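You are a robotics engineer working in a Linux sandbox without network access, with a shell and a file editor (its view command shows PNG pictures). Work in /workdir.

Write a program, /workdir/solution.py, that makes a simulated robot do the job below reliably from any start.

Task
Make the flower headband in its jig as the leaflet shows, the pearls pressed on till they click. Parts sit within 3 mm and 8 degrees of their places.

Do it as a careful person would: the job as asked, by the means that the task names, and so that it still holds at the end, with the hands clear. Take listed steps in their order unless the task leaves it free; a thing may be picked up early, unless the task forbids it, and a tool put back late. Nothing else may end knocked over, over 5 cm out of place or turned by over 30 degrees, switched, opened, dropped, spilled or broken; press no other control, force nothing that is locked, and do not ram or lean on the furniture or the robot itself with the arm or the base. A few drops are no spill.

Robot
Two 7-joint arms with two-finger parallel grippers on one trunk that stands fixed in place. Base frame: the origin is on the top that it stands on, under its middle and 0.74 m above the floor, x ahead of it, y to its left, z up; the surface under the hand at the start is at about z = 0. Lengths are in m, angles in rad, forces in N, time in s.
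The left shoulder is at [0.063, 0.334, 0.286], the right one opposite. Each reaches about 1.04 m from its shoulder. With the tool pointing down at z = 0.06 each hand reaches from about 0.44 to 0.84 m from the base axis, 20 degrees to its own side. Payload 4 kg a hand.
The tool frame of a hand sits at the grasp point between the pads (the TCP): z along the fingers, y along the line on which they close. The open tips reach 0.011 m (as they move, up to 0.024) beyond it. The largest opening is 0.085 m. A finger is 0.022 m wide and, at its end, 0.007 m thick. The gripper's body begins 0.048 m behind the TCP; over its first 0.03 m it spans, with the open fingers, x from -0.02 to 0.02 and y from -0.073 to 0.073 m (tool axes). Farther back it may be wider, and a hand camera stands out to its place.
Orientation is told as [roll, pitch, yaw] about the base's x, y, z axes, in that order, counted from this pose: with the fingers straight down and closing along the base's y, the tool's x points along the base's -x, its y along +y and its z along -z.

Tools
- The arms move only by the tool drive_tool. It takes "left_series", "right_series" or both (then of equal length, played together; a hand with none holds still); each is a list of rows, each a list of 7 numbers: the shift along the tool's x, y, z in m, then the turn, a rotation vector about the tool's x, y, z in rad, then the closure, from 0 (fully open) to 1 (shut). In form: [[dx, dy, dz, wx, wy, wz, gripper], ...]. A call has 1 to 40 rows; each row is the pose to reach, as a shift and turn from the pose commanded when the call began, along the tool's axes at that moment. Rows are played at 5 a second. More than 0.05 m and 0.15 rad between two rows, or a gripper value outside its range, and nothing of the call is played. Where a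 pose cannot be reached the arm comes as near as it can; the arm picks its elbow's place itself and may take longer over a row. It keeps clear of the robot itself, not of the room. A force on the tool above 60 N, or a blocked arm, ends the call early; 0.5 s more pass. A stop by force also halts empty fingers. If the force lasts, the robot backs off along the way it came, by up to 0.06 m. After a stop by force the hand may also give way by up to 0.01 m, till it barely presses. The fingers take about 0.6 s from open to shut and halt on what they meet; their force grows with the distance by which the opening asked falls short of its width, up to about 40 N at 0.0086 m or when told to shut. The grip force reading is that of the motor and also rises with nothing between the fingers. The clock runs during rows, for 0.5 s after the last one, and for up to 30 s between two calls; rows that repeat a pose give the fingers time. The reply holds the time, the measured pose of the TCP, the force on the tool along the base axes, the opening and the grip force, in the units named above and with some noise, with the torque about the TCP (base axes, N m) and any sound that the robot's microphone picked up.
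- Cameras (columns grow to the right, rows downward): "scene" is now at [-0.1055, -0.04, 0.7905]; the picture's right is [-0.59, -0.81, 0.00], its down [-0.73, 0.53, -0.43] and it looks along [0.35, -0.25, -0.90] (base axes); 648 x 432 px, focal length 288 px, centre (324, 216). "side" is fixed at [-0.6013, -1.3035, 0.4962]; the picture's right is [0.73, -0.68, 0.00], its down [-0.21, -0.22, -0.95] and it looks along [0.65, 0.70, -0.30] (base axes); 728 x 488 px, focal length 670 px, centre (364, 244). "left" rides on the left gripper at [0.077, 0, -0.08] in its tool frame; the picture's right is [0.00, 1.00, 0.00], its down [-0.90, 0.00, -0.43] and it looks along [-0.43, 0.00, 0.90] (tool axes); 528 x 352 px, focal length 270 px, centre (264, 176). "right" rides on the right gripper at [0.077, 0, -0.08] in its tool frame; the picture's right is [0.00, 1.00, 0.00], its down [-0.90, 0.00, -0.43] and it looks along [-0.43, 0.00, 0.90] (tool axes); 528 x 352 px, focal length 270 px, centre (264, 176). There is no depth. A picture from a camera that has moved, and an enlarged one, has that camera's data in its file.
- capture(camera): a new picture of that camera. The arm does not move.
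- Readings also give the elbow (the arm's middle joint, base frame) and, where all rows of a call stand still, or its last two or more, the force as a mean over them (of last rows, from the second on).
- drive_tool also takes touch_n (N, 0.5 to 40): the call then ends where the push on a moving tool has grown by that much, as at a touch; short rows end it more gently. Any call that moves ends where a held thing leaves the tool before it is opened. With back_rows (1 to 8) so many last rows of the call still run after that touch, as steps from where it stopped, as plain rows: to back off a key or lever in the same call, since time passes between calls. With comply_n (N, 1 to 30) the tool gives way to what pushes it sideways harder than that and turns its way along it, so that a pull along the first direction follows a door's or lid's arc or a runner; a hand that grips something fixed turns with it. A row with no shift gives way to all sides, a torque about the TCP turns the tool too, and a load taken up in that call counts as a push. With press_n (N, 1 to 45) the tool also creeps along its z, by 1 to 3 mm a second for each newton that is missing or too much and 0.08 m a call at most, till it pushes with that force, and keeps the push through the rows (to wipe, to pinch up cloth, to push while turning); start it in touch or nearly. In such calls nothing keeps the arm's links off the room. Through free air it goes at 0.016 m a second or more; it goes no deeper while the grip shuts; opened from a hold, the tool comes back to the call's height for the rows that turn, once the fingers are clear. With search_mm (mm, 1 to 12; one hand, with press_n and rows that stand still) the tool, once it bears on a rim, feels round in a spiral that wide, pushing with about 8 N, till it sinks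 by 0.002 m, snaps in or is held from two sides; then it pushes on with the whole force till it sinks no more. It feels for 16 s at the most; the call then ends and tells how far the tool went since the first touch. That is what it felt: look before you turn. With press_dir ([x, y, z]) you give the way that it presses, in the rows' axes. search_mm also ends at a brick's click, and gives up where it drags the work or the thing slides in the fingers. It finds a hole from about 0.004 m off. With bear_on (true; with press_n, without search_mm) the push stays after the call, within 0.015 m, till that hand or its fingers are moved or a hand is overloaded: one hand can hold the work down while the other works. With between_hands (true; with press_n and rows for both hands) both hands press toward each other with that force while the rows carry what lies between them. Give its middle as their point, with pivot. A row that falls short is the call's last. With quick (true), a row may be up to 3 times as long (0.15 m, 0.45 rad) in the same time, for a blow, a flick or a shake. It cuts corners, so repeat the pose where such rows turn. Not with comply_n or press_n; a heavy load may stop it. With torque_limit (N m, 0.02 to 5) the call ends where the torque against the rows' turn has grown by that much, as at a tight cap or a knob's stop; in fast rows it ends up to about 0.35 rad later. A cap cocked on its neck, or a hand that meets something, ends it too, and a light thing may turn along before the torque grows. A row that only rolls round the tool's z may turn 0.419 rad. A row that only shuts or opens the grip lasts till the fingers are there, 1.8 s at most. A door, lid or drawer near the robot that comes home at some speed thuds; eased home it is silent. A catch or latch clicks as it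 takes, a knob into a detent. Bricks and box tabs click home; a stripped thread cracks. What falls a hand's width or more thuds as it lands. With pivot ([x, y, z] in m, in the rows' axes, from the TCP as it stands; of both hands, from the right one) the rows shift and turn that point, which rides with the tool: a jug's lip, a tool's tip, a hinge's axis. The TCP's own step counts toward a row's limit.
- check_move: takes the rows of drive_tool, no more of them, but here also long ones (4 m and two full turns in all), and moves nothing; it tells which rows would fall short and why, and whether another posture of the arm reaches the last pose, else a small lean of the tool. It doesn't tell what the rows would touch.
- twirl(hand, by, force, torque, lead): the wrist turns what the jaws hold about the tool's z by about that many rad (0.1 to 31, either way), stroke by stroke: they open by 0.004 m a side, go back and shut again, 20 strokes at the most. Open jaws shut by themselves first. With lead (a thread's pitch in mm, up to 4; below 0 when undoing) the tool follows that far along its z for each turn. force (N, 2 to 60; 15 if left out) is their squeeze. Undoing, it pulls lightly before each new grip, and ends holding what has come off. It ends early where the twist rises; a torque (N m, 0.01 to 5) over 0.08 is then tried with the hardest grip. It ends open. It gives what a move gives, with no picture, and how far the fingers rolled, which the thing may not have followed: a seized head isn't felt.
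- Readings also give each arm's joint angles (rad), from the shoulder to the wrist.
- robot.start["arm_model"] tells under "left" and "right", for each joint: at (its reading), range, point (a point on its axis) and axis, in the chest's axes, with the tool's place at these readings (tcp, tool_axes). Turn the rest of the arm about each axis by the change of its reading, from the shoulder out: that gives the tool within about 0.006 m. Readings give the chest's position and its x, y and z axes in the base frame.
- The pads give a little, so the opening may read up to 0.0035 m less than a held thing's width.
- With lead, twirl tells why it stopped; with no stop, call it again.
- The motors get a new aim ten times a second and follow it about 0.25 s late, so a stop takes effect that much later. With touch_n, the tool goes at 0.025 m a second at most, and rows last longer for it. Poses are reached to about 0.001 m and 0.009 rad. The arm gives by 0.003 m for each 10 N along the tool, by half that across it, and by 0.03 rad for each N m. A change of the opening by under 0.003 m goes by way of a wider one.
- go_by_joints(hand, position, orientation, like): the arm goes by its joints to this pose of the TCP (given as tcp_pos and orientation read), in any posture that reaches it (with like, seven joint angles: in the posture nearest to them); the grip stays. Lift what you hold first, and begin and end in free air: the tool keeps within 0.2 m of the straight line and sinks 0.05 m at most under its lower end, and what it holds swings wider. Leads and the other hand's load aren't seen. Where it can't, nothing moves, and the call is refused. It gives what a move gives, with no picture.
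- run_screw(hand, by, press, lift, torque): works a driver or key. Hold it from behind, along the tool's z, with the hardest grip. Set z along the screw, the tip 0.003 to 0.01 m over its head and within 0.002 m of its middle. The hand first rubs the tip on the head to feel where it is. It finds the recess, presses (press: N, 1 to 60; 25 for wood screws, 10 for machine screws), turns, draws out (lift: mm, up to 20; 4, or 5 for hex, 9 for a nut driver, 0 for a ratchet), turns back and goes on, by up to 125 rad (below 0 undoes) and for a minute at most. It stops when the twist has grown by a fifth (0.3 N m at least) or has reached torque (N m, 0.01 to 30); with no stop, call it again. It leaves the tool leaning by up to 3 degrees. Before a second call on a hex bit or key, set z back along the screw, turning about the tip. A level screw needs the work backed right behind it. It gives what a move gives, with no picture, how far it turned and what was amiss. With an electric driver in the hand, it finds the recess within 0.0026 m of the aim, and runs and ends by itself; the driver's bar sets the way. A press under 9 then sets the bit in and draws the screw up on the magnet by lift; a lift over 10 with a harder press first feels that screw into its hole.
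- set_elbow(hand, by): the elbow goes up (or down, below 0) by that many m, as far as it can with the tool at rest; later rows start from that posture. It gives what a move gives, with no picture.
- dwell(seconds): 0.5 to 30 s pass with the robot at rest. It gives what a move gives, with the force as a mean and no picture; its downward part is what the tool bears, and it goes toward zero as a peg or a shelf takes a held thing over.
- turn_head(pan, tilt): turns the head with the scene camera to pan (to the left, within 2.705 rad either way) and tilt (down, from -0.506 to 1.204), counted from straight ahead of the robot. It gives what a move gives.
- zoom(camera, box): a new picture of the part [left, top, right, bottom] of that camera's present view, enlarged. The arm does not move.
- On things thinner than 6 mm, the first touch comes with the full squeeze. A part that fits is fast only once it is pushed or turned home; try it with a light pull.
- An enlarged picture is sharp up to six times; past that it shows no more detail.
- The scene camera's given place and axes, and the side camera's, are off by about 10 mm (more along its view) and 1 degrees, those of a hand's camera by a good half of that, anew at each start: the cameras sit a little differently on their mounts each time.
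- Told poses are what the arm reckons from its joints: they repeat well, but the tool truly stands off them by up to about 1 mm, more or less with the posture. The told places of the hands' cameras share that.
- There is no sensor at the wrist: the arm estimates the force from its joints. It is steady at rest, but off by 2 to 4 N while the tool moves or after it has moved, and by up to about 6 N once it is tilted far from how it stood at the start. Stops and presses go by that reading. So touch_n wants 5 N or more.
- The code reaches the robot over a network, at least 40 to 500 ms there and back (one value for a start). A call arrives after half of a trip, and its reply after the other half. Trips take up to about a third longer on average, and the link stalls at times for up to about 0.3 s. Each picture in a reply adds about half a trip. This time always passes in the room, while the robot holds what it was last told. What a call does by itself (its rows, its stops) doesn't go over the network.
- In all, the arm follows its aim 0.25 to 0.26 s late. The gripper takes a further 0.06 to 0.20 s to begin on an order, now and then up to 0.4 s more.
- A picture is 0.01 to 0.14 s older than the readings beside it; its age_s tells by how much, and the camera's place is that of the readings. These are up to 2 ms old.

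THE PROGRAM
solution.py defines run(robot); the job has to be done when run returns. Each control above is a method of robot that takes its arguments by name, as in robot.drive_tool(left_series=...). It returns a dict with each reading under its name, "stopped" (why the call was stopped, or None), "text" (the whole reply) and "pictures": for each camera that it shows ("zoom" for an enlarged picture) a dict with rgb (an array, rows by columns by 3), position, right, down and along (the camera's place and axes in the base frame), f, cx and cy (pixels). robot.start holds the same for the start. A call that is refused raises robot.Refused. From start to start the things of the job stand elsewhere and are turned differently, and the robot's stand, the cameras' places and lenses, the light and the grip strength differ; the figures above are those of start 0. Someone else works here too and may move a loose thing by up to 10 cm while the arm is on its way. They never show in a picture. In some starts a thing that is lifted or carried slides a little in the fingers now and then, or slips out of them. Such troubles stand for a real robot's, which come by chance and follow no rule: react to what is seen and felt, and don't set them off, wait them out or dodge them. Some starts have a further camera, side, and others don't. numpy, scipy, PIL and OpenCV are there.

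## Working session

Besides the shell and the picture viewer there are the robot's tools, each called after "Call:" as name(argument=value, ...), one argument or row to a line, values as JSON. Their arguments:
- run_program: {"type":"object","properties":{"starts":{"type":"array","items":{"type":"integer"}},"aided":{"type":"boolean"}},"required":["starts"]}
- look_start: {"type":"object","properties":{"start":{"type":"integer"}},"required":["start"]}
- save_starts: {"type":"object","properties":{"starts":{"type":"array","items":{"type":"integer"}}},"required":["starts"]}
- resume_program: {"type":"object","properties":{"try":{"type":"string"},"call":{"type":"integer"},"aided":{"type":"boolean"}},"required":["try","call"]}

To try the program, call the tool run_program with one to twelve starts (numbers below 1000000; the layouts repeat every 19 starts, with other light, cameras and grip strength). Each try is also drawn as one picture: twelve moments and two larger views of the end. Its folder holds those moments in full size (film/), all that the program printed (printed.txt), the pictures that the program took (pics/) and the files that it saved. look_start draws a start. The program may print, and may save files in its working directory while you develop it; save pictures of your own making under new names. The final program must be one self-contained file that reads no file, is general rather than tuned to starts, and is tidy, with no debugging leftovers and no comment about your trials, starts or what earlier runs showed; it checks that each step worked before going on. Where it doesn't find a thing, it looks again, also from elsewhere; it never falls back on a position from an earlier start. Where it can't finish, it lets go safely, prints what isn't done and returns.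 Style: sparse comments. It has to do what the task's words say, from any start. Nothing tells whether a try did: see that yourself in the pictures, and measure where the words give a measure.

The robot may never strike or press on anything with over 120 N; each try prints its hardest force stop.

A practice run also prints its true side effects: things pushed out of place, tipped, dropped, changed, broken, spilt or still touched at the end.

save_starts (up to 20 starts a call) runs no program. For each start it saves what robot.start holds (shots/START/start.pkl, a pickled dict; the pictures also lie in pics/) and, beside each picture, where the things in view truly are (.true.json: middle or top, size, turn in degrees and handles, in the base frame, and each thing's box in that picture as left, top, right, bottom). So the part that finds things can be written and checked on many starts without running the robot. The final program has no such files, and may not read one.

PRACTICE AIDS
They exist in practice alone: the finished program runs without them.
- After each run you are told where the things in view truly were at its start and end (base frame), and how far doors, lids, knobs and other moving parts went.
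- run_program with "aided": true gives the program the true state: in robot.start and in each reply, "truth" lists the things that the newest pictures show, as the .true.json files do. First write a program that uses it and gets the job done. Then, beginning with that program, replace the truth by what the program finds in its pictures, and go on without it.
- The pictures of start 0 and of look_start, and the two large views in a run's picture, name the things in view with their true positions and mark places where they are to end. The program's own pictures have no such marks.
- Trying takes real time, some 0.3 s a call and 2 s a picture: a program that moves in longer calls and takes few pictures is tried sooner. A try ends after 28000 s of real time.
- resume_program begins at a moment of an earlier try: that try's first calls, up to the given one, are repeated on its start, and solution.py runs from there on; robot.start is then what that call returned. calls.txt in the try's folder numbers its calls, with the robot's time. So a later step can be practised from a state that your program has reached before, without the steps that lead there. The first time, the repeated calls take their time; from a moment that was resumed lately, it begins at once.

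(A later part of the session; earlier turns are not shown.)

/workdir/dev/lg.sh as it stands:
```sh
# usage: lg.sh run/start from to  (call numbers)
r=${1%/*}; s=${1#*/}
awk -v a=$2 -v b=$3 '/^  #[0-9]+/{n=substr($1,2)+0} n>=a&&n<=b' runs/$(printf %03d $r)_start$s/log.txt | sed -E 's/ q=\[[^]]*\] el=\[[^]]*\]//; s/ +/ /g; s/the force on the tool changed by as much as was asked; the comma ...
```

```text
truly, at the start (base frame, m): headband middle [0.197, -0.148, 0.019], turned 146.0 degrees; leaf ring middle [0.219, -0.656, 0.023], turned -80.0 degrees; large petal ring middle [0.163, -0.735, 0.023], turned -80.0 degrees; small petal ring middle [0.207, -0.589, 0.023], turned -80.0 degrees; medium petal ring middle [0.139, -0.601, 0.023], turned -80.0 degrees; small petal ring middle [0.23, -0.723, 0.023], turned -80.0 degrees; medium petal ring middle [0.273, -0.578, 0.023], turned -80.0 degrees; small petal ring middle [0.151, -0.668, 0.023], turned -80.0 degrees; snap pearl middle [0.385, -0.092, 0.027], turned 80.0 degrees; snap pearl middle [0.376, -0.141, 0.027], turned 80.0 degrees; snap pearl middle [0.367, -0.191, 0.027], turned 80.0 degrees; petal board middle [0.216, -0.657, 0.013], turned -80.0 degrees; screw finial middle [0.382, 0.115, 0.03], turned 90.0 degrees; round bead middle [0.382, 0.165, 0.028], turned -90.0 degrees; barrel bead middle [0.334, 0.115, 0.028], turned -90.0 degrees; pearl board middle [0.376, -0.141, 0.012], turned -100.0 degrees
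truly, at the end (base frame, m): headband middle [0.292, -0.375, 0.031], turned -91.0 degrees; leaf ring middle [0.347, -0.376, 0.029], turned -3.0 degrees; large petal ring middle [0.347, -0.376, 0.035], turned -31.0 degrees; small petal ring middle [0.346, -0.376, 0.041], turned -45.0 degrees; medium petal ring middle [0.325, -0.322, 0.029], turned -18.0 degrees; small petal ring middle [0.325, -0.322, 0.035], turned -29.0 degrees; medium petal ring middle [0.324, -0.429, 0.029], turned -91.0 degrees; small petal ring middle [0.324, -0.429, 0.035], turned -32.0 degrees; snap pearl middle [0.326, -0.322, 0.045], turned 44.0 degrees; snap pearl middle [0.439, -0.37, 0.008], turned -91.0 degrees; snap pearl middle [0.325, -0.429, 0.045], turned 34.0 degrees
#177 FAULT yellow right early
#180 yellow (right): it slipped out of the fingers; looking again
#186 found yellow at [ -96.37 -257.8     3.  ] tilt 0 (true 0, off [-0.82  1.48  0.  ])
#221 FAULT yellow left late
#224 yellow (left): it slipped out of the fingers; looking again
#240 found yellow at [21.97 23.08  3.  ] tilt 0 (true 180, off [-0.77  0.05  0.  ])
#250 FAULT yellow left late
#253 yellow (left): it slipped out of the fingers; looking again
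#269 found yellow at [ 9.04 28.94  3.  ] tilt 0 (true 0, off [-0.68 -0.06  0.  ])
#329 FAULT white middle late
#332 white (middle): it slipped out of the fingers; looking again
#344 found white at [56.23  3.79 29.25] tilt 0 (true 0, off [-0.56 -0.33  0.25])
#354 FAULT white middle early
#357 white (middle): it slipped out of the fingers; looking again
#369 found white at [55.46  3.22 29.44] tilt 0 (true 0, off [-0.33  0.1   0.44])
#404 FAULT pearl right way
#407 pearl (right): it slipped out of the fingers; looking again
#462 FAULT pearl left way
#465 pearl (left): it slipped out of the fingers; looking again
#477 found pearl at [ 79.71 180.17   7.  ] tilt 0 (true 0, off [ 0.37 -0.01  0.  ])
#515 found pearl at [ 66.46 108.44  -2.15] tilt 0 (true 133, off [-0.06  0.29  2.85])
#525 FAULT pearl middle late
#528 pearl (middle): it slipped out of the fingers; looking again
#555 found pearl at [ 65.67 -31.14  26.06] tilt 0 (true 137, off [-1.2  -0.29  1.06])
#561 dragged pearl at [ 65.67 -31.14  26.06] tilt 0 (true 99, off [ 4.8  -2.29  1.06]) way [-0.97  0.26 -0.  ]
#587 found pearl at [ 59.74 -28.09  24.34] tilt 110 (true 105, off [-0.13 -0.21  0.34])
#593 dragged pearl at [ 59.74 -28.09  24.34] tilt 110 (true 0, off [ 4.87 26.79 -8.66]) way [-0.97  0.26 -0.  ]
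#617 straightened band jig
#637 straightened blue right
#663 found pearl at [  8.2  -19.22   7.  ] tilt 0 (true 133, off [-1.65  0.79  0.  ])
#694 pearl (middle): the fingers did not get it; looking again
#718 straightened band jig
#743 straightened pink middle
#769 straightened white middle
#1143 Stopped: no pearl part was found. Not done: pearl (middle)
#1147 SCORE ban 0.9/-0/-1/0; blu 0.6/-0/-1/0; pur 0.5/-0/0/0; gre 1.1/-0/-3/0; yel 0.6/-0/-2/0; yel 0.5/-0/1/0; pin 1.1/-0/-1/0; whi 0.9/-0/0/0; pea 0.7/-0/0/0; pea 1.3/-0/0/0; pea 56.9/-6/0/0
#1147 END todo=1 real=2178s cpu=137s
```

```bash
cd /workdir && sh dev/lg.sh 16/19 28 46 330 | sed 's/np.float64//g'; echo ======; sh dev/lg.sh 16/33 800 822 400 | sed 's/np.float64//g' | tail -22
```

```text
 #28 pic 10 right calibrate
 fit5 calibrate arc x6 p=[ 270.42 -474.77 12. ] yaw=2.0 d=[ 0.03 -0.05 0 ] [ 0. 0. -0.] share=0.95 [ 5.14 -5.29 -6.65 3.81 -7.86 -7.46] 
 fit6 calibrate plate x6 p=[ 270.33 -474.47 12. ] yaw=-0.1 d=[-0.08 0.31 0. ] [0 0. -2.13] share=0.21 
 fit7 calibrate arc x6 p=[ 270.42 -474.78 12. ] yaw=-0.1 d=[ 0. 0 -0.] [ 0. 0. -0.] share=0.95 [ 5.13 -5.3 -6.64 3.81 -7.84 -7.43] 
== band jig t=38.3 call=28 leads [(0.98, 246, -163)]
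 #30 t=46.4 r n=12 p=[ 257.6 -175.2 217.9] w=85.3 F=[0.2, -2.1, -1.8] 
 #31 pic 11 right inspect
 #32 pic 12 right inspect
 fit8 inspect band p=[ 234.56 -167.21 -0.85] yaw=-105.6 tilt=0.0 d=[-1.75 0.09 -4.85] [ 0. 0. -1.6] shares=[0.85, 0.87, 0.84] | truth d=[ 0.86 0.54 -0.85] yaw=165.0 tilt=0
 plan right lean=12 hold=[ 5.28 -61.43 27.67] w=0.005 twist=20->-116
 #35 t=51.9 r n=10 p=[ 173.5 -156.7 87.3] w=19.0 F=[2.6, -1.9, 0.7] 
 #36 pic 13 right grasp
 fit9 grasp band NONE p=[ 234.56 -167.21 0. ] yaw=-105.6 tilt=0.0 d=[0. 0. 0.] [0. 0. 0.] shares=[0.05, 0.04, 0.05, 0.04] | truth d=[37.23 81.45 0. ] yaw=166.0 tilt=0
!! band (jig): it no longer lies where it did; looking again
 #37 t=54.4 r n=5 p=[ 173.7 -156.2 147.2] w=19.0 F=[2.8, 0.6, -2.7] 
 err=[ 0.14 0.28 -0.29] [ 0. 0.08 -0.03]
 #39 t=56.8 r n=5 p=[ 226.1 -182.6 213.8] w=85.3 F=[0.4, 0.2, -1.8] 
 #40 pic 14 right inspect
 #41 pic 15 right inspect
 fit10 inspect band p=[ 197.4 -248.96 -0.09] yaw=-104.3 tilt=0.0 d=[-0.47 0.74 -4.09] [0 0 1.74] shares=[0.81, 0.82, 0.81] | truth d=[ 0.08 -0.31 -0.09] yaw=166.0 tilt=0
!! band (jig): no hand can take it to its place; looking again
 #43 t=60.6 r n=4 p=[ 188.6 -264.3 213.8] w=85.3 F=[1.3, 0.1, -2.7] 
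 #44 pic 16 right inspect
 #45 pic 17 right inspect
 fit11 inspect band p=[ 197.29 -249.06 -0.5 ] yaw=-104.3 tilt=0.0 d=[-2.25 1.46 -4.5 ] [0 0. -2.3] shares=[0.79, 0.77, 0.78] | truth d=[-0.03 -0.41 -0.5 ] yaw=166.0 tilt=0
!! band (jig): no hand can take it to its place; looking again
======
 #802 pic 263 right inspect
 #804 t=913.0 r n=15 p=[ 271.1 -178.4 144.2] w=84.8 F=[0.0, -0.4, 1.0] 
 #805 pic 264 right inspect
 #806 pic 265 right inspect
 fit692 inspect pearl NONE p=[ 337.51 -291.2 20. ] yaw=0.0 tilt=0.0 d=[0. 0. 0.] [0. 0. 0.] shares=[0.0, 0.0, 0.0, 0.0] | truth d=[ 12.51 37.8 -25. ] yaw=37.0 tilt=0
 fit693 as_ball pearl x1 p=[ 337.79 -296.33 10.39] yaw=-0.0 d=[ 0.27 -5.13 -9.61] [ 0. 0. -0.] share=0.24 | truth d=[ 12.79 32.67 -34.61] yaw=37.0 tilt=0
 fit694 as_ball ball x1 p=[ 337.55 -279.87 30.55] yaw=-0.0 d=[-0.24 16.45 20.16] [0 0 0.] share=0.29 | truth d=[ 12.55 49.13 -14.45] yaw=37.0 tilt=0
 #807 pic 266 right inspect
 fit695 inspect pearl NONE p=[ 357.51 -291.2 20. ] yaw=0.0 tilt=0.0 d=[0. 0. 0.] [0. 0. 0.] shares=[0.0, 0.0, 0.0, 0.0] | truth d=[ 32.51 37.8 -25. ] yaw=37.0 tilt=0
 fit696 as_ball pearl x1 p=[ 358.76 -296.62 10.91] yaw=0.0 d=[ 1.25 -5.43 -9.09] [0. 0. 0.] share=0.19 | truth d=[ 33.76 32.38 -34.09] yaw=37.0 tilt=0
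 fit697 as_ball ball x1 p=[ 357.44 -284.33 24.93] yaw=0.0 d=[-1.32 12.29 14.02] [0 0 0.] share=0.18 | truth d=[ 32.44 44.67 -20.07] yaw=37.0 tilt=0
 #809 t=918.2 r n=11 p=[ 295.9 -408.5 144.8] w=84.8 F=[-0.3, 0.4, 1.0] 
 #810 pic 267 right inspect
 #812 t=922.0 r n=10 p=[ 118.7 -106.8 144.9] w=84.8 F=[-0.1, -0.2, 0.4] 
 #813 pic 268 right inspect
 #815 t=926.4 r n=15 p=[ 243.9 -413.2 399.5] w=84.8 F=[1.4, 1.0, 1.6] 
 #816 t=929.9 r n=14 p=[ -38.4 -602. 400.6] w=84.8 F=[-0.4, 1.7, 1.1] 
 #818 t=934.7 l n=20 p=[299.7 526.5 398.6] w=84.8 F=[0.5, -0.8, 0.9] 
 #819 t=939.1 l n=19 p=[353.8 126.1 294.2] w=84.8 F=[-0.1, 0.2, 1.4] 
 #820 t=942.0 l n=19 p=[221.6 8.3 213.6] w=84.8 F=[0.2, 1.6, 1.8] ['left hand out of reach, approached as far as the arm can: row 9 (row 9: joint 1 at its end (1 is at the shoulder); short by 0.013 m and 0.07 rad)']
!! Stopped: the left hand was stopped on its way. Not done: pearl (middle)
 #822 t=946.2 l n=17 p=[250.9 408. 398.3] w=84.8 F=[0.5, -0.1, 0.2] 
```

View /workdir/runs/016_start19/film.png

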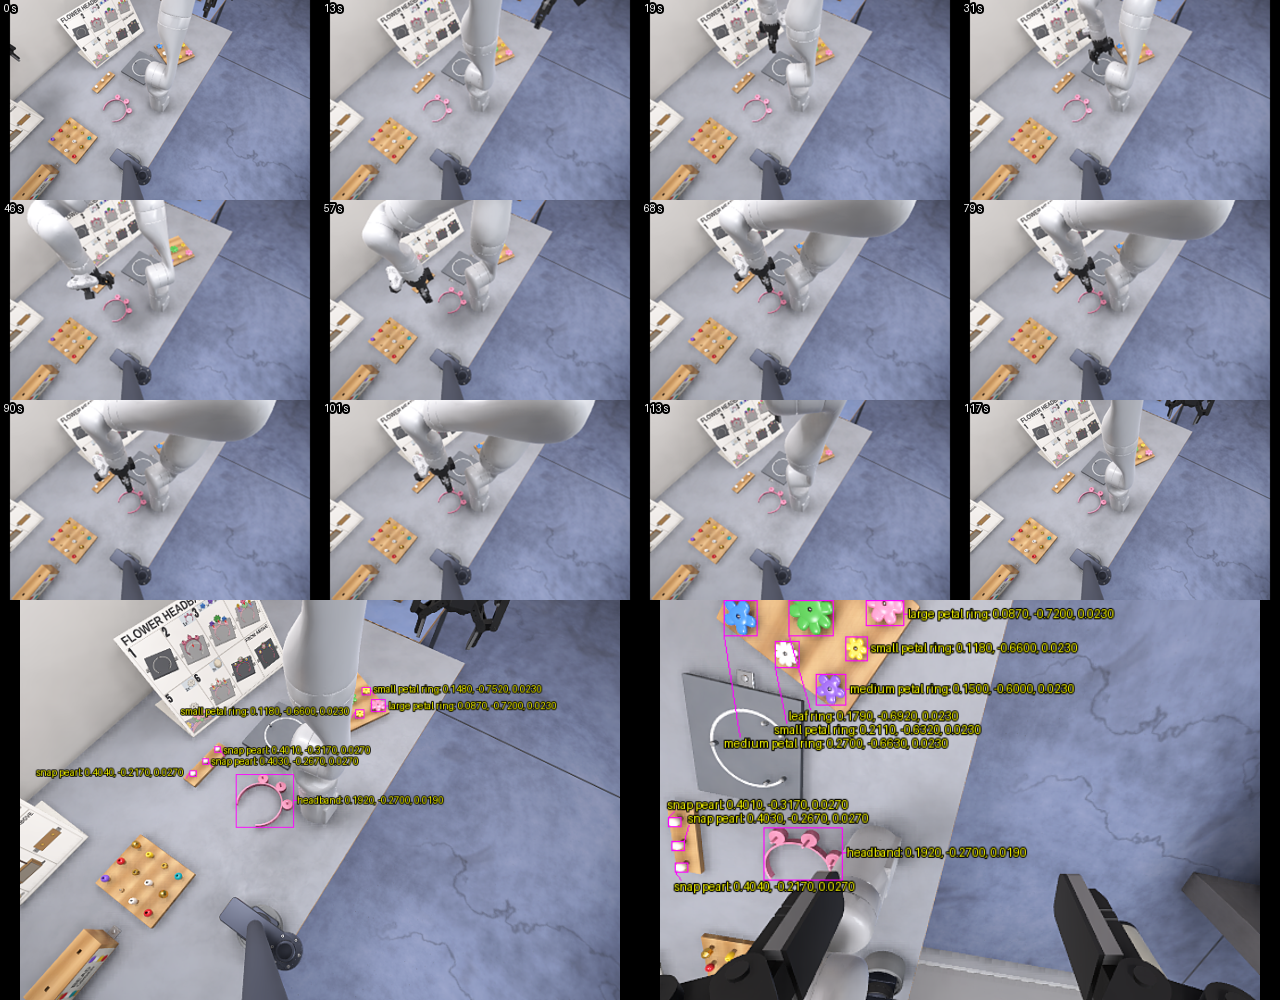

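```bash
cd /workdir && wc -l src/* && cat src/a_head.py src/b_view.py
```

```text
  126 src/a_head.py
  301 src/b_view.py
  200 src/c_fit.py
  148 src/d_arm.py
  186 src/e_plan.py
  629 src/f_job.py
 1590 total
"""Makes the flower headband in its jig: band, three layers of petal rings, three pearls."""
from collections import namedtuple
from contextlib import suppress
import itertools

import cv2
import numpy as np
from scipy.ndimage import map_coordinates
from scipy.spatial.transform import Rotation

pi = np.pi
deg = np.radians
UP = np.array([0.0, 0.0, 1.0])

# The kit. The jig and the band share a frame: origin in the arc's centre, x to the middle post.
JIG_TOP = 0.012
PLATE = (-0.073, 0.094, -0.094, 0.094)
ARC_R, ARC_HALF_WIDTH, ARC_END = 0.062, 0.002, deg(138)
PINS = [(0.0553, 0), (-0.0234, 0.0504), (-0.0234, -0.0504), (-0.0496, 0.038), (-0.0496, -0.038)]
PIN_R, PIN_H = 0.004, 0.012
BAND_H, PAD_R, POST_R, POST_RING = 0.014, 0.0145, 0.0025, 0.077
POSTS = {'left': (deg(44), 0.032), 'middle': (0.0, 0.038), 'right': (deg(-44), 0.032)}
RING_H, PEARL_R, PEARL_FOOT = 0.006, 0.008, 0.007
PEARL_PROFILE = np.array([(0.0056, -0.007), (0.0078, -0.0032), (0.00817, 0), (0.0075, 0.0032), (0.0043, 0.0062)])
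BOARD_TOP, PEDESTAL = 0.012, 0.020
STRIP = (0.150, 0.045)
LEAFLET_W, LEAFLET_H, LEAFLET_LEAN = 0.42, 0.265, 0.125
WALL_BEHIND_JIG, NEXT_LEAFLETS = 0.42, (0.15, 0.5)

# A petal ends in half an ellipse, cap; across is the ring's width between the fingers.
Ring = namedtuple('Ring', 'petals tip cap across')
RINGS = {
    'green': Ring(8, 0.0289, (0.0052, 0.0066), 0.0533), 'pink': Ring(6, 0.0241, (0.0045, 0.0070), 0.0437),
    'purple': Ring(5, 0.0211, (0.0039, 0.0060), 0.0380), 'blue': Ring(5, 0.0211, (0.0039, 0.0060), 0.0380),
    'white': Ring(8, 0.0161, (0.0030, 0.0037), 0.0295), 'yellow': Ring(6, 0.0145, (0.0027, 0.0042), 0.0266)}
HUES = {'green': (115, 35), 'pink': (335, 28), 'band': (335, 28), 'purple': (268, 24),
        'blue': (210, 17), 'yellow': (62, 20), 'wood': (31, 13)}

# The leaflet's steps 3 to 6. Each ring has a petal pointing to the jig's right.
STEPS = [('blue', 'right'), ('purple', 'left'), ('green', 'middle'),
         ('yellow', 'right'), ('yellow', 'left'), ('pink', 'middle'), ('white', 'middle'),
         ('pearl', 'right'), ('pearl', 'left'), ('pearl', 'middle')]
PETAL_YAW = -pi / 2


class Trouble(Exception):
    pass


def wrap(a, period=2 * pi):
    return (a + period / 2) % period - period / 2


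def norm(v):
    return np.linalg.norm(v, axis=-1)


def heading(a):
    return np.stack([np.cos(a), np.sin(a), np.zeros_like(a)], -1)


def turn(rotvec):
    return Rotation.from_rotvec(rotvec).as_matrix()


def frame(position=(0, 0, 0), rotation=None, yaw=0.0):
    T = np.eye(4)
    T[:3, :3] = turn(UP * yaw) if rotation is None else rotation
    T[:3, 3] = position
    return T


def inv(T):
    return frame(-T[:3, :3].T @ T[:3, 3], T[:3, :3].T)


def apply(T, points):
    return np.asarray(points) @ T[:3, :3].T + T[:3, 3]


def shifted(T, shift):
    return frame(T[:3, 3] + shift, T[:3, :3])


def nudged(T, step):
    return T @ frame(step[:3], turn(step[3:]))


def rotvec_of(T):
    return Rotation.from_matrix(T[:3, :3]).as_rotvec()


def step_to(start, end):
    gap = inv(start) @ end
    return np.r_[gap[:3, 3], rotvec_of(gap)]


def yaw_of(T):
    return np.arctan2(T[..., 1, 0] - T[..., 0, 1], T[..., 0, 0] + T[..., 1, 1])


def tilt_of(T):
    return np.arccos(np.clip(T[..., 2, 2], -1, 1))


def ramp(x, low, high):
    return np.clip((x - low) / (high - low), 0, 1)


def post_foot(post):
    return POST_RING * heading(POSTS[post][0])


def foot_of(kind):
    """How far a part's underside lies below the origin of its frame."""
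    return {'band': 0.0, 'pearl': PEARL_FOOT}.get(kind, RING_H / 2)


def radius_of(kind):
    return RINGS[kind].tip if kind in RINGS else {'band': POST_RING + PAD_R, 'pearl': PEARL_R}[kind]


def like_turns(kind):
    """The turns about its axis that leave a part looking the same."""
    count = RINGS[kind].petals if kind in RINGS else {'band': 1, 'pearl': 24}[kind]
    return np.arange(count) * 2 * pi / count


# ---------------------------------------------------------------- pictures

def grey_of(rgb):
    """The colour that this camera gives the grey table."""
    px = rgb[::3, ::3].reshape(-1, 3).astype(float)
    px = px[(px.min(1) > 50) & (px.max(1) < 250)]
    if len(px) < 100:
        return np.full(3, 170.0)
    chroma = np.log(px[:, [0, 2]] / px[:, [1]])
    centre = np.zeros(2)
    for radius in (0.25, 0.12, 0.06, 0.04):
        distance = norm(chroma - centre)
        near = distance <= max(radius, np.percentile(distance, 2))
        centre = np.median(chroma[near], 0)
    return np.exp([centre[0], 0, centre[1]]) * np.median(px[near, 1])


class View:
    """A picture with the camera's corrected pose, and maps of how much each pixel looks like a part."""

    def __init__(self, picture, grey, fix=np.zeros(6)):
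        balance = np.stack([np.interp(np.arange(256), [0, level, 255], [0, 1, 255 / grey.mean()]) for level in grey], 1)
        self.rgb = balance.astype(np.float32)[picture['rgb'], [0, 1, 2]]
        u, _, vt = np.linalg.svd(np.array([picture['right'], picture['down'], picture['along']], float).T)
        self.told = frame(picture['position'], u @ vt)
        self.pose = nudged(self.told, fix)
        self.f = picture['f']
        self.centre = np.array([picture['cx'], picture['cy']]) - 0.5
        self.size = np.array(self.rgb.shape[1::-1])
        self.hand = None
        self.maps = {}

    @property
    def eye(self):
        return self.pose[:3, 3]

    def project(self, points, pose=None):
        local = apply(inv(self.pose if pose is None else pose), points)
        return self.f * local[..., :2] / np.maximum(local[..., 2:], 1e-6) + self.centre

    def rays(self, pixels):
        xy = (np.asarray(pixels, float) - self.centre) / self.f
        return np.concatenate([xy, np.ones_like(xy[..., :1])], -1) @ self.pose[:3, :3].T

    def at_height(self, point, z):
        return self.eye + (point - self.eye) * (z - self.eye[2]) / (point[2] - self.eye[2])

    def inside(self, pixels, margin=1):
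        return np.all((pixels >= margin) & (pixels <= self.size - 1 - margin), -1)

    def shows(self, points):
        seen = self.inside(self.project(points))
        return seen if self.hand is None else seen & ~behind_fingers(points, self.eye, *self.hand)

    def sample(self, name, pixels):
        return map_coordinates(self.map(name), [pixels[..., 1], pixels[..., 0]], order=1, mode='nearest')

    def contrast(self, name, within, without):
        if name == 'any':
            return norm(np.stack([self.sample(k, within) - self.sample(k, without) for k in range(3)], -1))
        return self.sample(name, within) - self.sample(name, without)

    def map(self, name):
        if name not in self.maps:
            smooth = cv2.GaussianBlur(self.rgb, (0, 0), 0.7)
            low, high = smooth.min(2), smooth.max(2)
            if name in HUES:
                hue, saturation, _ = cv2.split(cv2.cvtColor(smooth, cv2.COLOR_RGB2HSV))
                middle, half = HUES[name]
                least = {'blue': 0.3, 'pink': 0.08, 'band': 0.08}.get(name, 0.15)
                value = (ramp(abs(wrap(hue - middle, 360)), half + 7, half - 7)
                         * ramp(saturation, least, least + 0.2) * ramp(high, 0.2, 0.4))
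            elif name == 'white':
                value = np.maximum(2 * low - high, 0)
            elif name == 'light':
                value = smooth.mean(2)
            else:
                value = np.sqrt(smooth[..., name])
            self.maps[name] = value.astype(np.float32)
        return self.maps[name]


def tip_reach(width):
    """How far the fingertips stand beyond the TCP at this opening."""
    return np.sqrt(0.0575 ** 2 - (width / 2 - 0.0056) ** 2) - 0.033


def behind_fingers(points, eye, tool, width):
    to_tool = inv(tool)
    start, end = apply(to_tool, eye), apply(to_tool, points)
    rise = np.maximum(end[..., 2] - start[2], 1e-6)
    hidden = np.zeros(end.shape[:-1], bool)
    tip = tip_reach(width) + 0.002
    for z in np.linspace(tip, tip - 0.07, 15):
        p = start + (end - start) * np.minimum((z - start[2]) / rise, 1)[..., None]
        linkage = z < tip - 0.039
        inner = min(width / 2 - 0.0005, 0.058 + z)
        outer, half = (0.075, 0.021) if linkage else (width / 2 + 0.016, 0.0125)
        hidden |= (p[..., 2] < tip) & (abs(p[..., 0]) < half) & (abs(p[..., 1]) > inner) & (abs(p[..., 1]) < outer)
    return hidden


class Plan:
    """A view laid flat on a level plane."""

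    def __init__(self, view, z, centre, half, step, leaflet=None):
        self.view, self.step = view, step
        offsets = np.arange(-half, half, step)
        x, y = np.meshgrid(centre[0] + offsets, centre[1] + offsets)
        self.points = np.stack([x, y, np.full_like(x, z)], -1)
        self.pixels = view.project(self.points).astype(np.float32)
        self.known = view.inside(self.pixels)
        if leaflet is not None:
            self.known &= ~behind_leaflet(self.points, view.eye, leaflet)
        self.grain = norm(view.eye - [centre[0], centre[1], z]) / view.f

    def map(self, name):
        image = self.view.map(name)
        if self.step > 1.5 * self.grain:
            image = cv2.GaussianBlur(image, (0, 0), 0.4 * self.step / self.grain)
        return cv2.remap(image, self.pixels[..., 0], self.pixels[..., 1], cv2.INTER_LINEAR) * self.known

    def mean(self, image, inner, outer):
        n = int(outer / self.step) + 1
        r = np.hypot(*np.mgrid[-n:n + 1, -n:n + 1]) * self.step
        kernel = ((r >= inner) & (r <= outer)).astype(np.float32)
        return cv2.filter2D(image.astype(np.float32), -1, kernel / kernel.sum(), borderType=cv2.BORDER_CONSTANT)

    def morph(self, image, operation, radius):
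        n = 2 * round(radius / self.step) + 1
        return cv2.morphologyEx(image, operation, cv2.getStructuringElement(cv2.MORPH_ELLIPSE, (n, n)))

    def sample(self, image, points):
        cells = (points[..., :2] - self.points[0, 0, :2]) / self.step
        return map_coordinates(image.astype(np.float32), [cells[..., 1], cells[..., 0]], order=1)

    def peaks(self, score, least, apart, most=12):
        n = 2 * int(apart / self.step) + 1
        rows, cols = np.nonzero((score >= cv2.dilate(score, np.ones((n, n)))) & (score > least))
        found = []
        for i in np.argsort(-score[rows, cols]):
            p = self.points[rows[i], cols[i]]
            if all(norm(p - q) > apart for _, q in found):
                found.append((float(score[rows[i], cols[i]]), p))
            if len(found) == most:
                break
        return found


def behind_leaflet(points, eye, leaflet):
    start, end = apply(inv(leaflet), eye), apply(inv(leaflet), points)
    normal = np.array([LEAFLET_H, 0, -LEAFLET_LEAN])
    a, b = start @ normal, end @ normal
    hit = start + (end - start) * (a / np.minimum(a - b, -1e-9))[..., None]
    return (b > -0.002) & (abs(hit[..., 1]) < LEAFLET_W / 2 + 0.012) & (hit[..., 2] < LEAFLET_H + 0.01)


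# ---------------------------------------------------------------- finding things roughly

def turned(points, yaws):
    c, s = np.cos(yaws)[..., None], np.sin(yaws)[..., None]
    x, y, z = np.asarray(points, float).T
    return np.stack([c * x - s * y, s * x + c * y, z + 0 * c], -1)


def plate_edges(count=12):
    x0, x1, y0, y1 = PLATE
    t = np.linspace(0.06, 0.94, count)
    xs, ys, one = x0 + (x1 - x0) * t, y0 + (y1 - y0) * t, np.ones(count)
    sides = [(x0 * one, ys, pi), (x1 * one, ys, 0), (xs, y0 * one, -pi / 2), (xs, y1 * one, pi / 2)]
    return (np.vstack([np.c_[x, y, 0 * one] for x, y, _ in sides]),
            np.vstack([heading(a * one) for _, _, a in sides]))


def spot_jig(view, centre, half):
    plan = Plan(view, JIG_TOP, centre, half, 0.0015)
    light = plan.map('white')
    ground = cv2.morphologyEx(light, cv2.MORPH_OPEN, np.ones((7, 7)))
    line = ramp((light - ground) / (ground + 0.2), 0.1, 0.35) * (ground > 0.3)
    line = cv2.dilate(line, np.ones((3, 3)))
    score = plan.mean(line, ARC_R - 0.0015, ARC_R + 0.0015) - 0.6 * (
        plan.mean(line, 0.025, 0.05) + plan.mean(line, 0.070, 0.076))
    yaws = deg(np.arange(0, 360, 2.0))
    angles = deg(np.arange(-178, 180, 4.0))
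    pattern = np.where(abs(angles) < ARC_END, 1.0, -2.0) / np.sum(abs(angles) < ARC_END)
    edge, out = plate_edges()
    found = []
    for value, p in plan.peaks(score, 0.22, 0.03, 4):
        arc = plan.sample(line, p + turned(ARC_R * heading(angles), yaws)) @ pattern
        within, beyond = (plan.sample(ground, p + turned(edge + d * out, yaws)) for d in (-0.006, 0.010))
        fit = arc + 0.7 * np.mean(ramp((beyond - within) / (within + 0.1), 0.05, 0.2) * (within > 0.3), 1)
        if fit.max() > 0.6:
            found.append((fit.max(), frame(p, yaw=yaws[fit.argmax()])))
    return sorted(found, key=lambda item: -item[0])


def spot_leaflet(view, jig):
    """The frame at the middle of the leaflet's lower edge, x pointing behind it."""
    across = np.linspace(-0.48, 0.48, 17) * LEAFLET_W
    up = np.linspace(0.1, 0.7, 7)[:, None] * [LEAFLET_LEAN, 0, LEAFLET_H]
    slope, side = np.array([LEAFLET_LEAN, 0, LEAFLET_H]) * 0.03, np.array([0, LEAFLET_W / 2, 0])
    foot = np.c_[0 * across, across, 0 * across]
    paper = np.vstack([foot + slope, up + 0.97 * side, up - 0.97 * side])
    around = np.vstack([foot - [0.008, 0, 0], up + 1.05 * side, up - 1.05 * side])
    light = cv2.dilate(view.map('white'), np.ones((3, 3)))

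    def level(points, image):
        pixels = view.project(points)
        cols, rows = np.clip(pixels.round(), 0, view.size - 1).astype(int).transpose(3, 0, 1, 2)
        return np.where(view.inside(pixels), image[rows, cols], np.nan)

    best = np.array([0.2, 0.0, 0.0])
    for spans, steps in (((0.12, 0.2, 0.5), (0.008, 0.016, 0.04)), ((0.008, 0.016, 0.04), (0.002, 0.003, 0.008))):
        xs, ys, yaws = (np.arange(b - s, b + s + 1e-9, d) for b, s, d in zip(best, spans, steps))
        places = apply(jig, [(x, y, -JIG_TOP) for x in xs for y in ys])[:, None, None]
        rise = (level(places + turned(paper, yaws + yaw_of(jig)), light)
                - level(places + turned(around, yaws + yaw_of(jig)), view.map('white')))
        score = np.mean(np.clip(np.nan_to_num(rise), -0.1, 0.25), -1) / 0.25
        i, k = np.unravel_index(score.argmax(), score.shape)
        best = np.array([xs[i // len(ys)], ys[i % len(ys)], yaws[k]])
    return score.max(), jig @ frame([best[0], best[1], -JIG_TOP], yaw=best[2])


def spot_band(view, centre, half, z, leaflet):
    plan = Plan(view, z + BAND_H / 2, centre, half, 0.002, leaflet)
    pink = plan.map('band')
    wide = cv2.dilate(pink, np.ones((3, 3)))
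    yaws = deg(np.arange(0, 360, 2.0))
    circle = heading(deg(np.arange(0, 360, 45.0)))
    pads = np.vstack([post_foot(post) + 0.009 * circle for post in POSTS])
    arc = ARC_R * heading(np.linspace(-ARC_END, ARC_END, 40))
    clear = np.vstack([0.042 * circle, ARC_R * heading(deg(np.arange(152, 210, 8.0))),
                       0.082 * heading(deg(np.r_[-22, 22, 75:290:30]))])
    found = []
    for _, p in plan.peaks(plan.mean(wide, 0.059, 0.065) - plan.mean(wide, 0, 0.045), 0.25, 0.02, 4):
        fit = sum(weight * plan.sample(image, p + turned(points, yaws)).mean(1)
                  for weight, image, points in ((0.5, pink, pads), (0.5, wide, arc), (-1, pink, clear)))
        if fit.max() > 0.45:
            found.append((fit.max(), frame([p[0], p[1], z], yaw=yaws[fit.argmax()])))
    return sorted(found, key=lambda item: -item[0])


def spot_rings(view, kind, centre, half, z, leaflet):
    """Patches of the ring's colour and size; the clearer their petals, the higher they rank."""
    ring = RINGS[kind]
    plan = Plan(view, z, centre, half, max(0.001, half / 300), leaflet)
    like = colour = plan.map(kind)
    if kind == 'white':
        like = ramp(plan.morph(colour, cv2.MORPH_TOPHAT, 1.2 * ring.tip), 0.05, 0.35) * ramp(colour, 0.7, 1.0)
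    solid = plan.morph(like, cv2.MORPH_CLOSE, 0.004)
    score = plan.mean(solid, 0, 0.8 * ring.tip) - plan.mean(solid, 1.15 * ring.tip, 1.5 * ring.tip)
    angles = np.linspace(0, 2 * pi, 96, endpoint=False)
    rim = ring.tip * heading(angles)
    nearby = np.array([(x, y, 0) for x in range(-2, 3) for y in range(-2, 3)]) * 0.05 * ring.tip
    found = []
    for value, p in plan.peaks(score, 0.25, ring.tip, 20):
        within, beyond = (np.percentile(plan.sample(colour, p + share * rim), 78) for share in (0.5, 1.35))
        if within < beyond + 0.1:
            continue
        around = plan.sample(like, p + nearby[:, None, None] + np.linspace(0.72, 1.08, 10)[:, None, None] * rim)
        around = (around[:, :-2] + around[:, 1:-1] + around[:, 2:]) / 3
        petals = np.mean(around * np.exp(1j * ring.petals * angles), -1)
        clarity = abs(petals) / (around.std(-1) + 0.04)
        best = np.unravel_index(clarity.argmax(), clarity.shape)
        p = p + nearby[best[0]] * (clarity[best] > 0.35)
        found.append((value * clarity[best], frame(p, yaw=np.angle(petals[best]) / ring.petals)))
    return sorted(found, key=lambda item: -item[0])


def boards_near(view, centre):
    plan = Plan(view, BOARD_TOP, centre, 0.06, 0.003)
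    return plan.points[plan.mean(plan.map('wood') > 0.5, 0, 0.012) > 0.5]


def strip_outlines(view, centre, half, leaflet):
    """The narrow wooden strip on which the pearls come."""
    plan = Plan(view, BOARD_TOP, centre, half, 0.002, leaflet)
    wood = cv2.morphologyEx((plan.map('wood') > 0.5).astype(np.uint8), cv2.MORPH_CLOSE, np.ones((5, 5)))
    outlines = [cv2.convexHull(plan.points[outline[:, 0, 1], outline[:, 0, 0], :2].astype(np.float32))
                for outline in cv2.findContours(wood, cv2.RETR_EXTERNAL, cv2.CHAIN_APPROX_SIMPLE)[0]]
    return [outline for outline in outlines if np.all(abs(np.sort(cv2.minAreaRect(outline)[1])[::-1] - STRIP) < (0.02, 0.016))]


def spot_pearls(view, centre, half, z, leaflet):
    """Pale spots that are whiter or lighter than all round them; those on the strip rank first."""
    plan = Plan(view, z, centre, half, max(0.001, half / 300), leaflet)
    maps = plan.map('white'), plan.map('light')
    score = np.max([plan.mean(image, 0, 0.006) - plan.mean(image, 0.0105, 0.014) for image in maps], 0)
    circle = heading(np.linspace(0, 2 * pi, 24, endpoint=False))
    inside = np.vstack([0.003 * circle, 0.0055 * circle])
    strips = strip_outlines(view, centre, half + 0.1, leaflet)
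    found = []
    for _, p in plan.peaks(score * (plan.mean(plan.known, 0, 0.012) > 0.95), 0.12, 0.012, 80):
        bodies = [np.percentile(plan.sample(image, p + inside), 35) for image in maps]
        rise = max(body - np.percentile(plan.sample(image, p + 0.012 * circle), 80) for body, image in zip(bodies, maps))
        if rise > 0.08 and bodies[0] > 0.6 * max(bodies[1], 0.8):
            on_strip = any(cv2.pointPolygonTest(strip, p[:2].tolist(), True) > -0.008 for strip in strips)
            found.append((rise + 3 * on_strip, frame(p)))
    return sorted(found, key=lambda item: -item[0])
```

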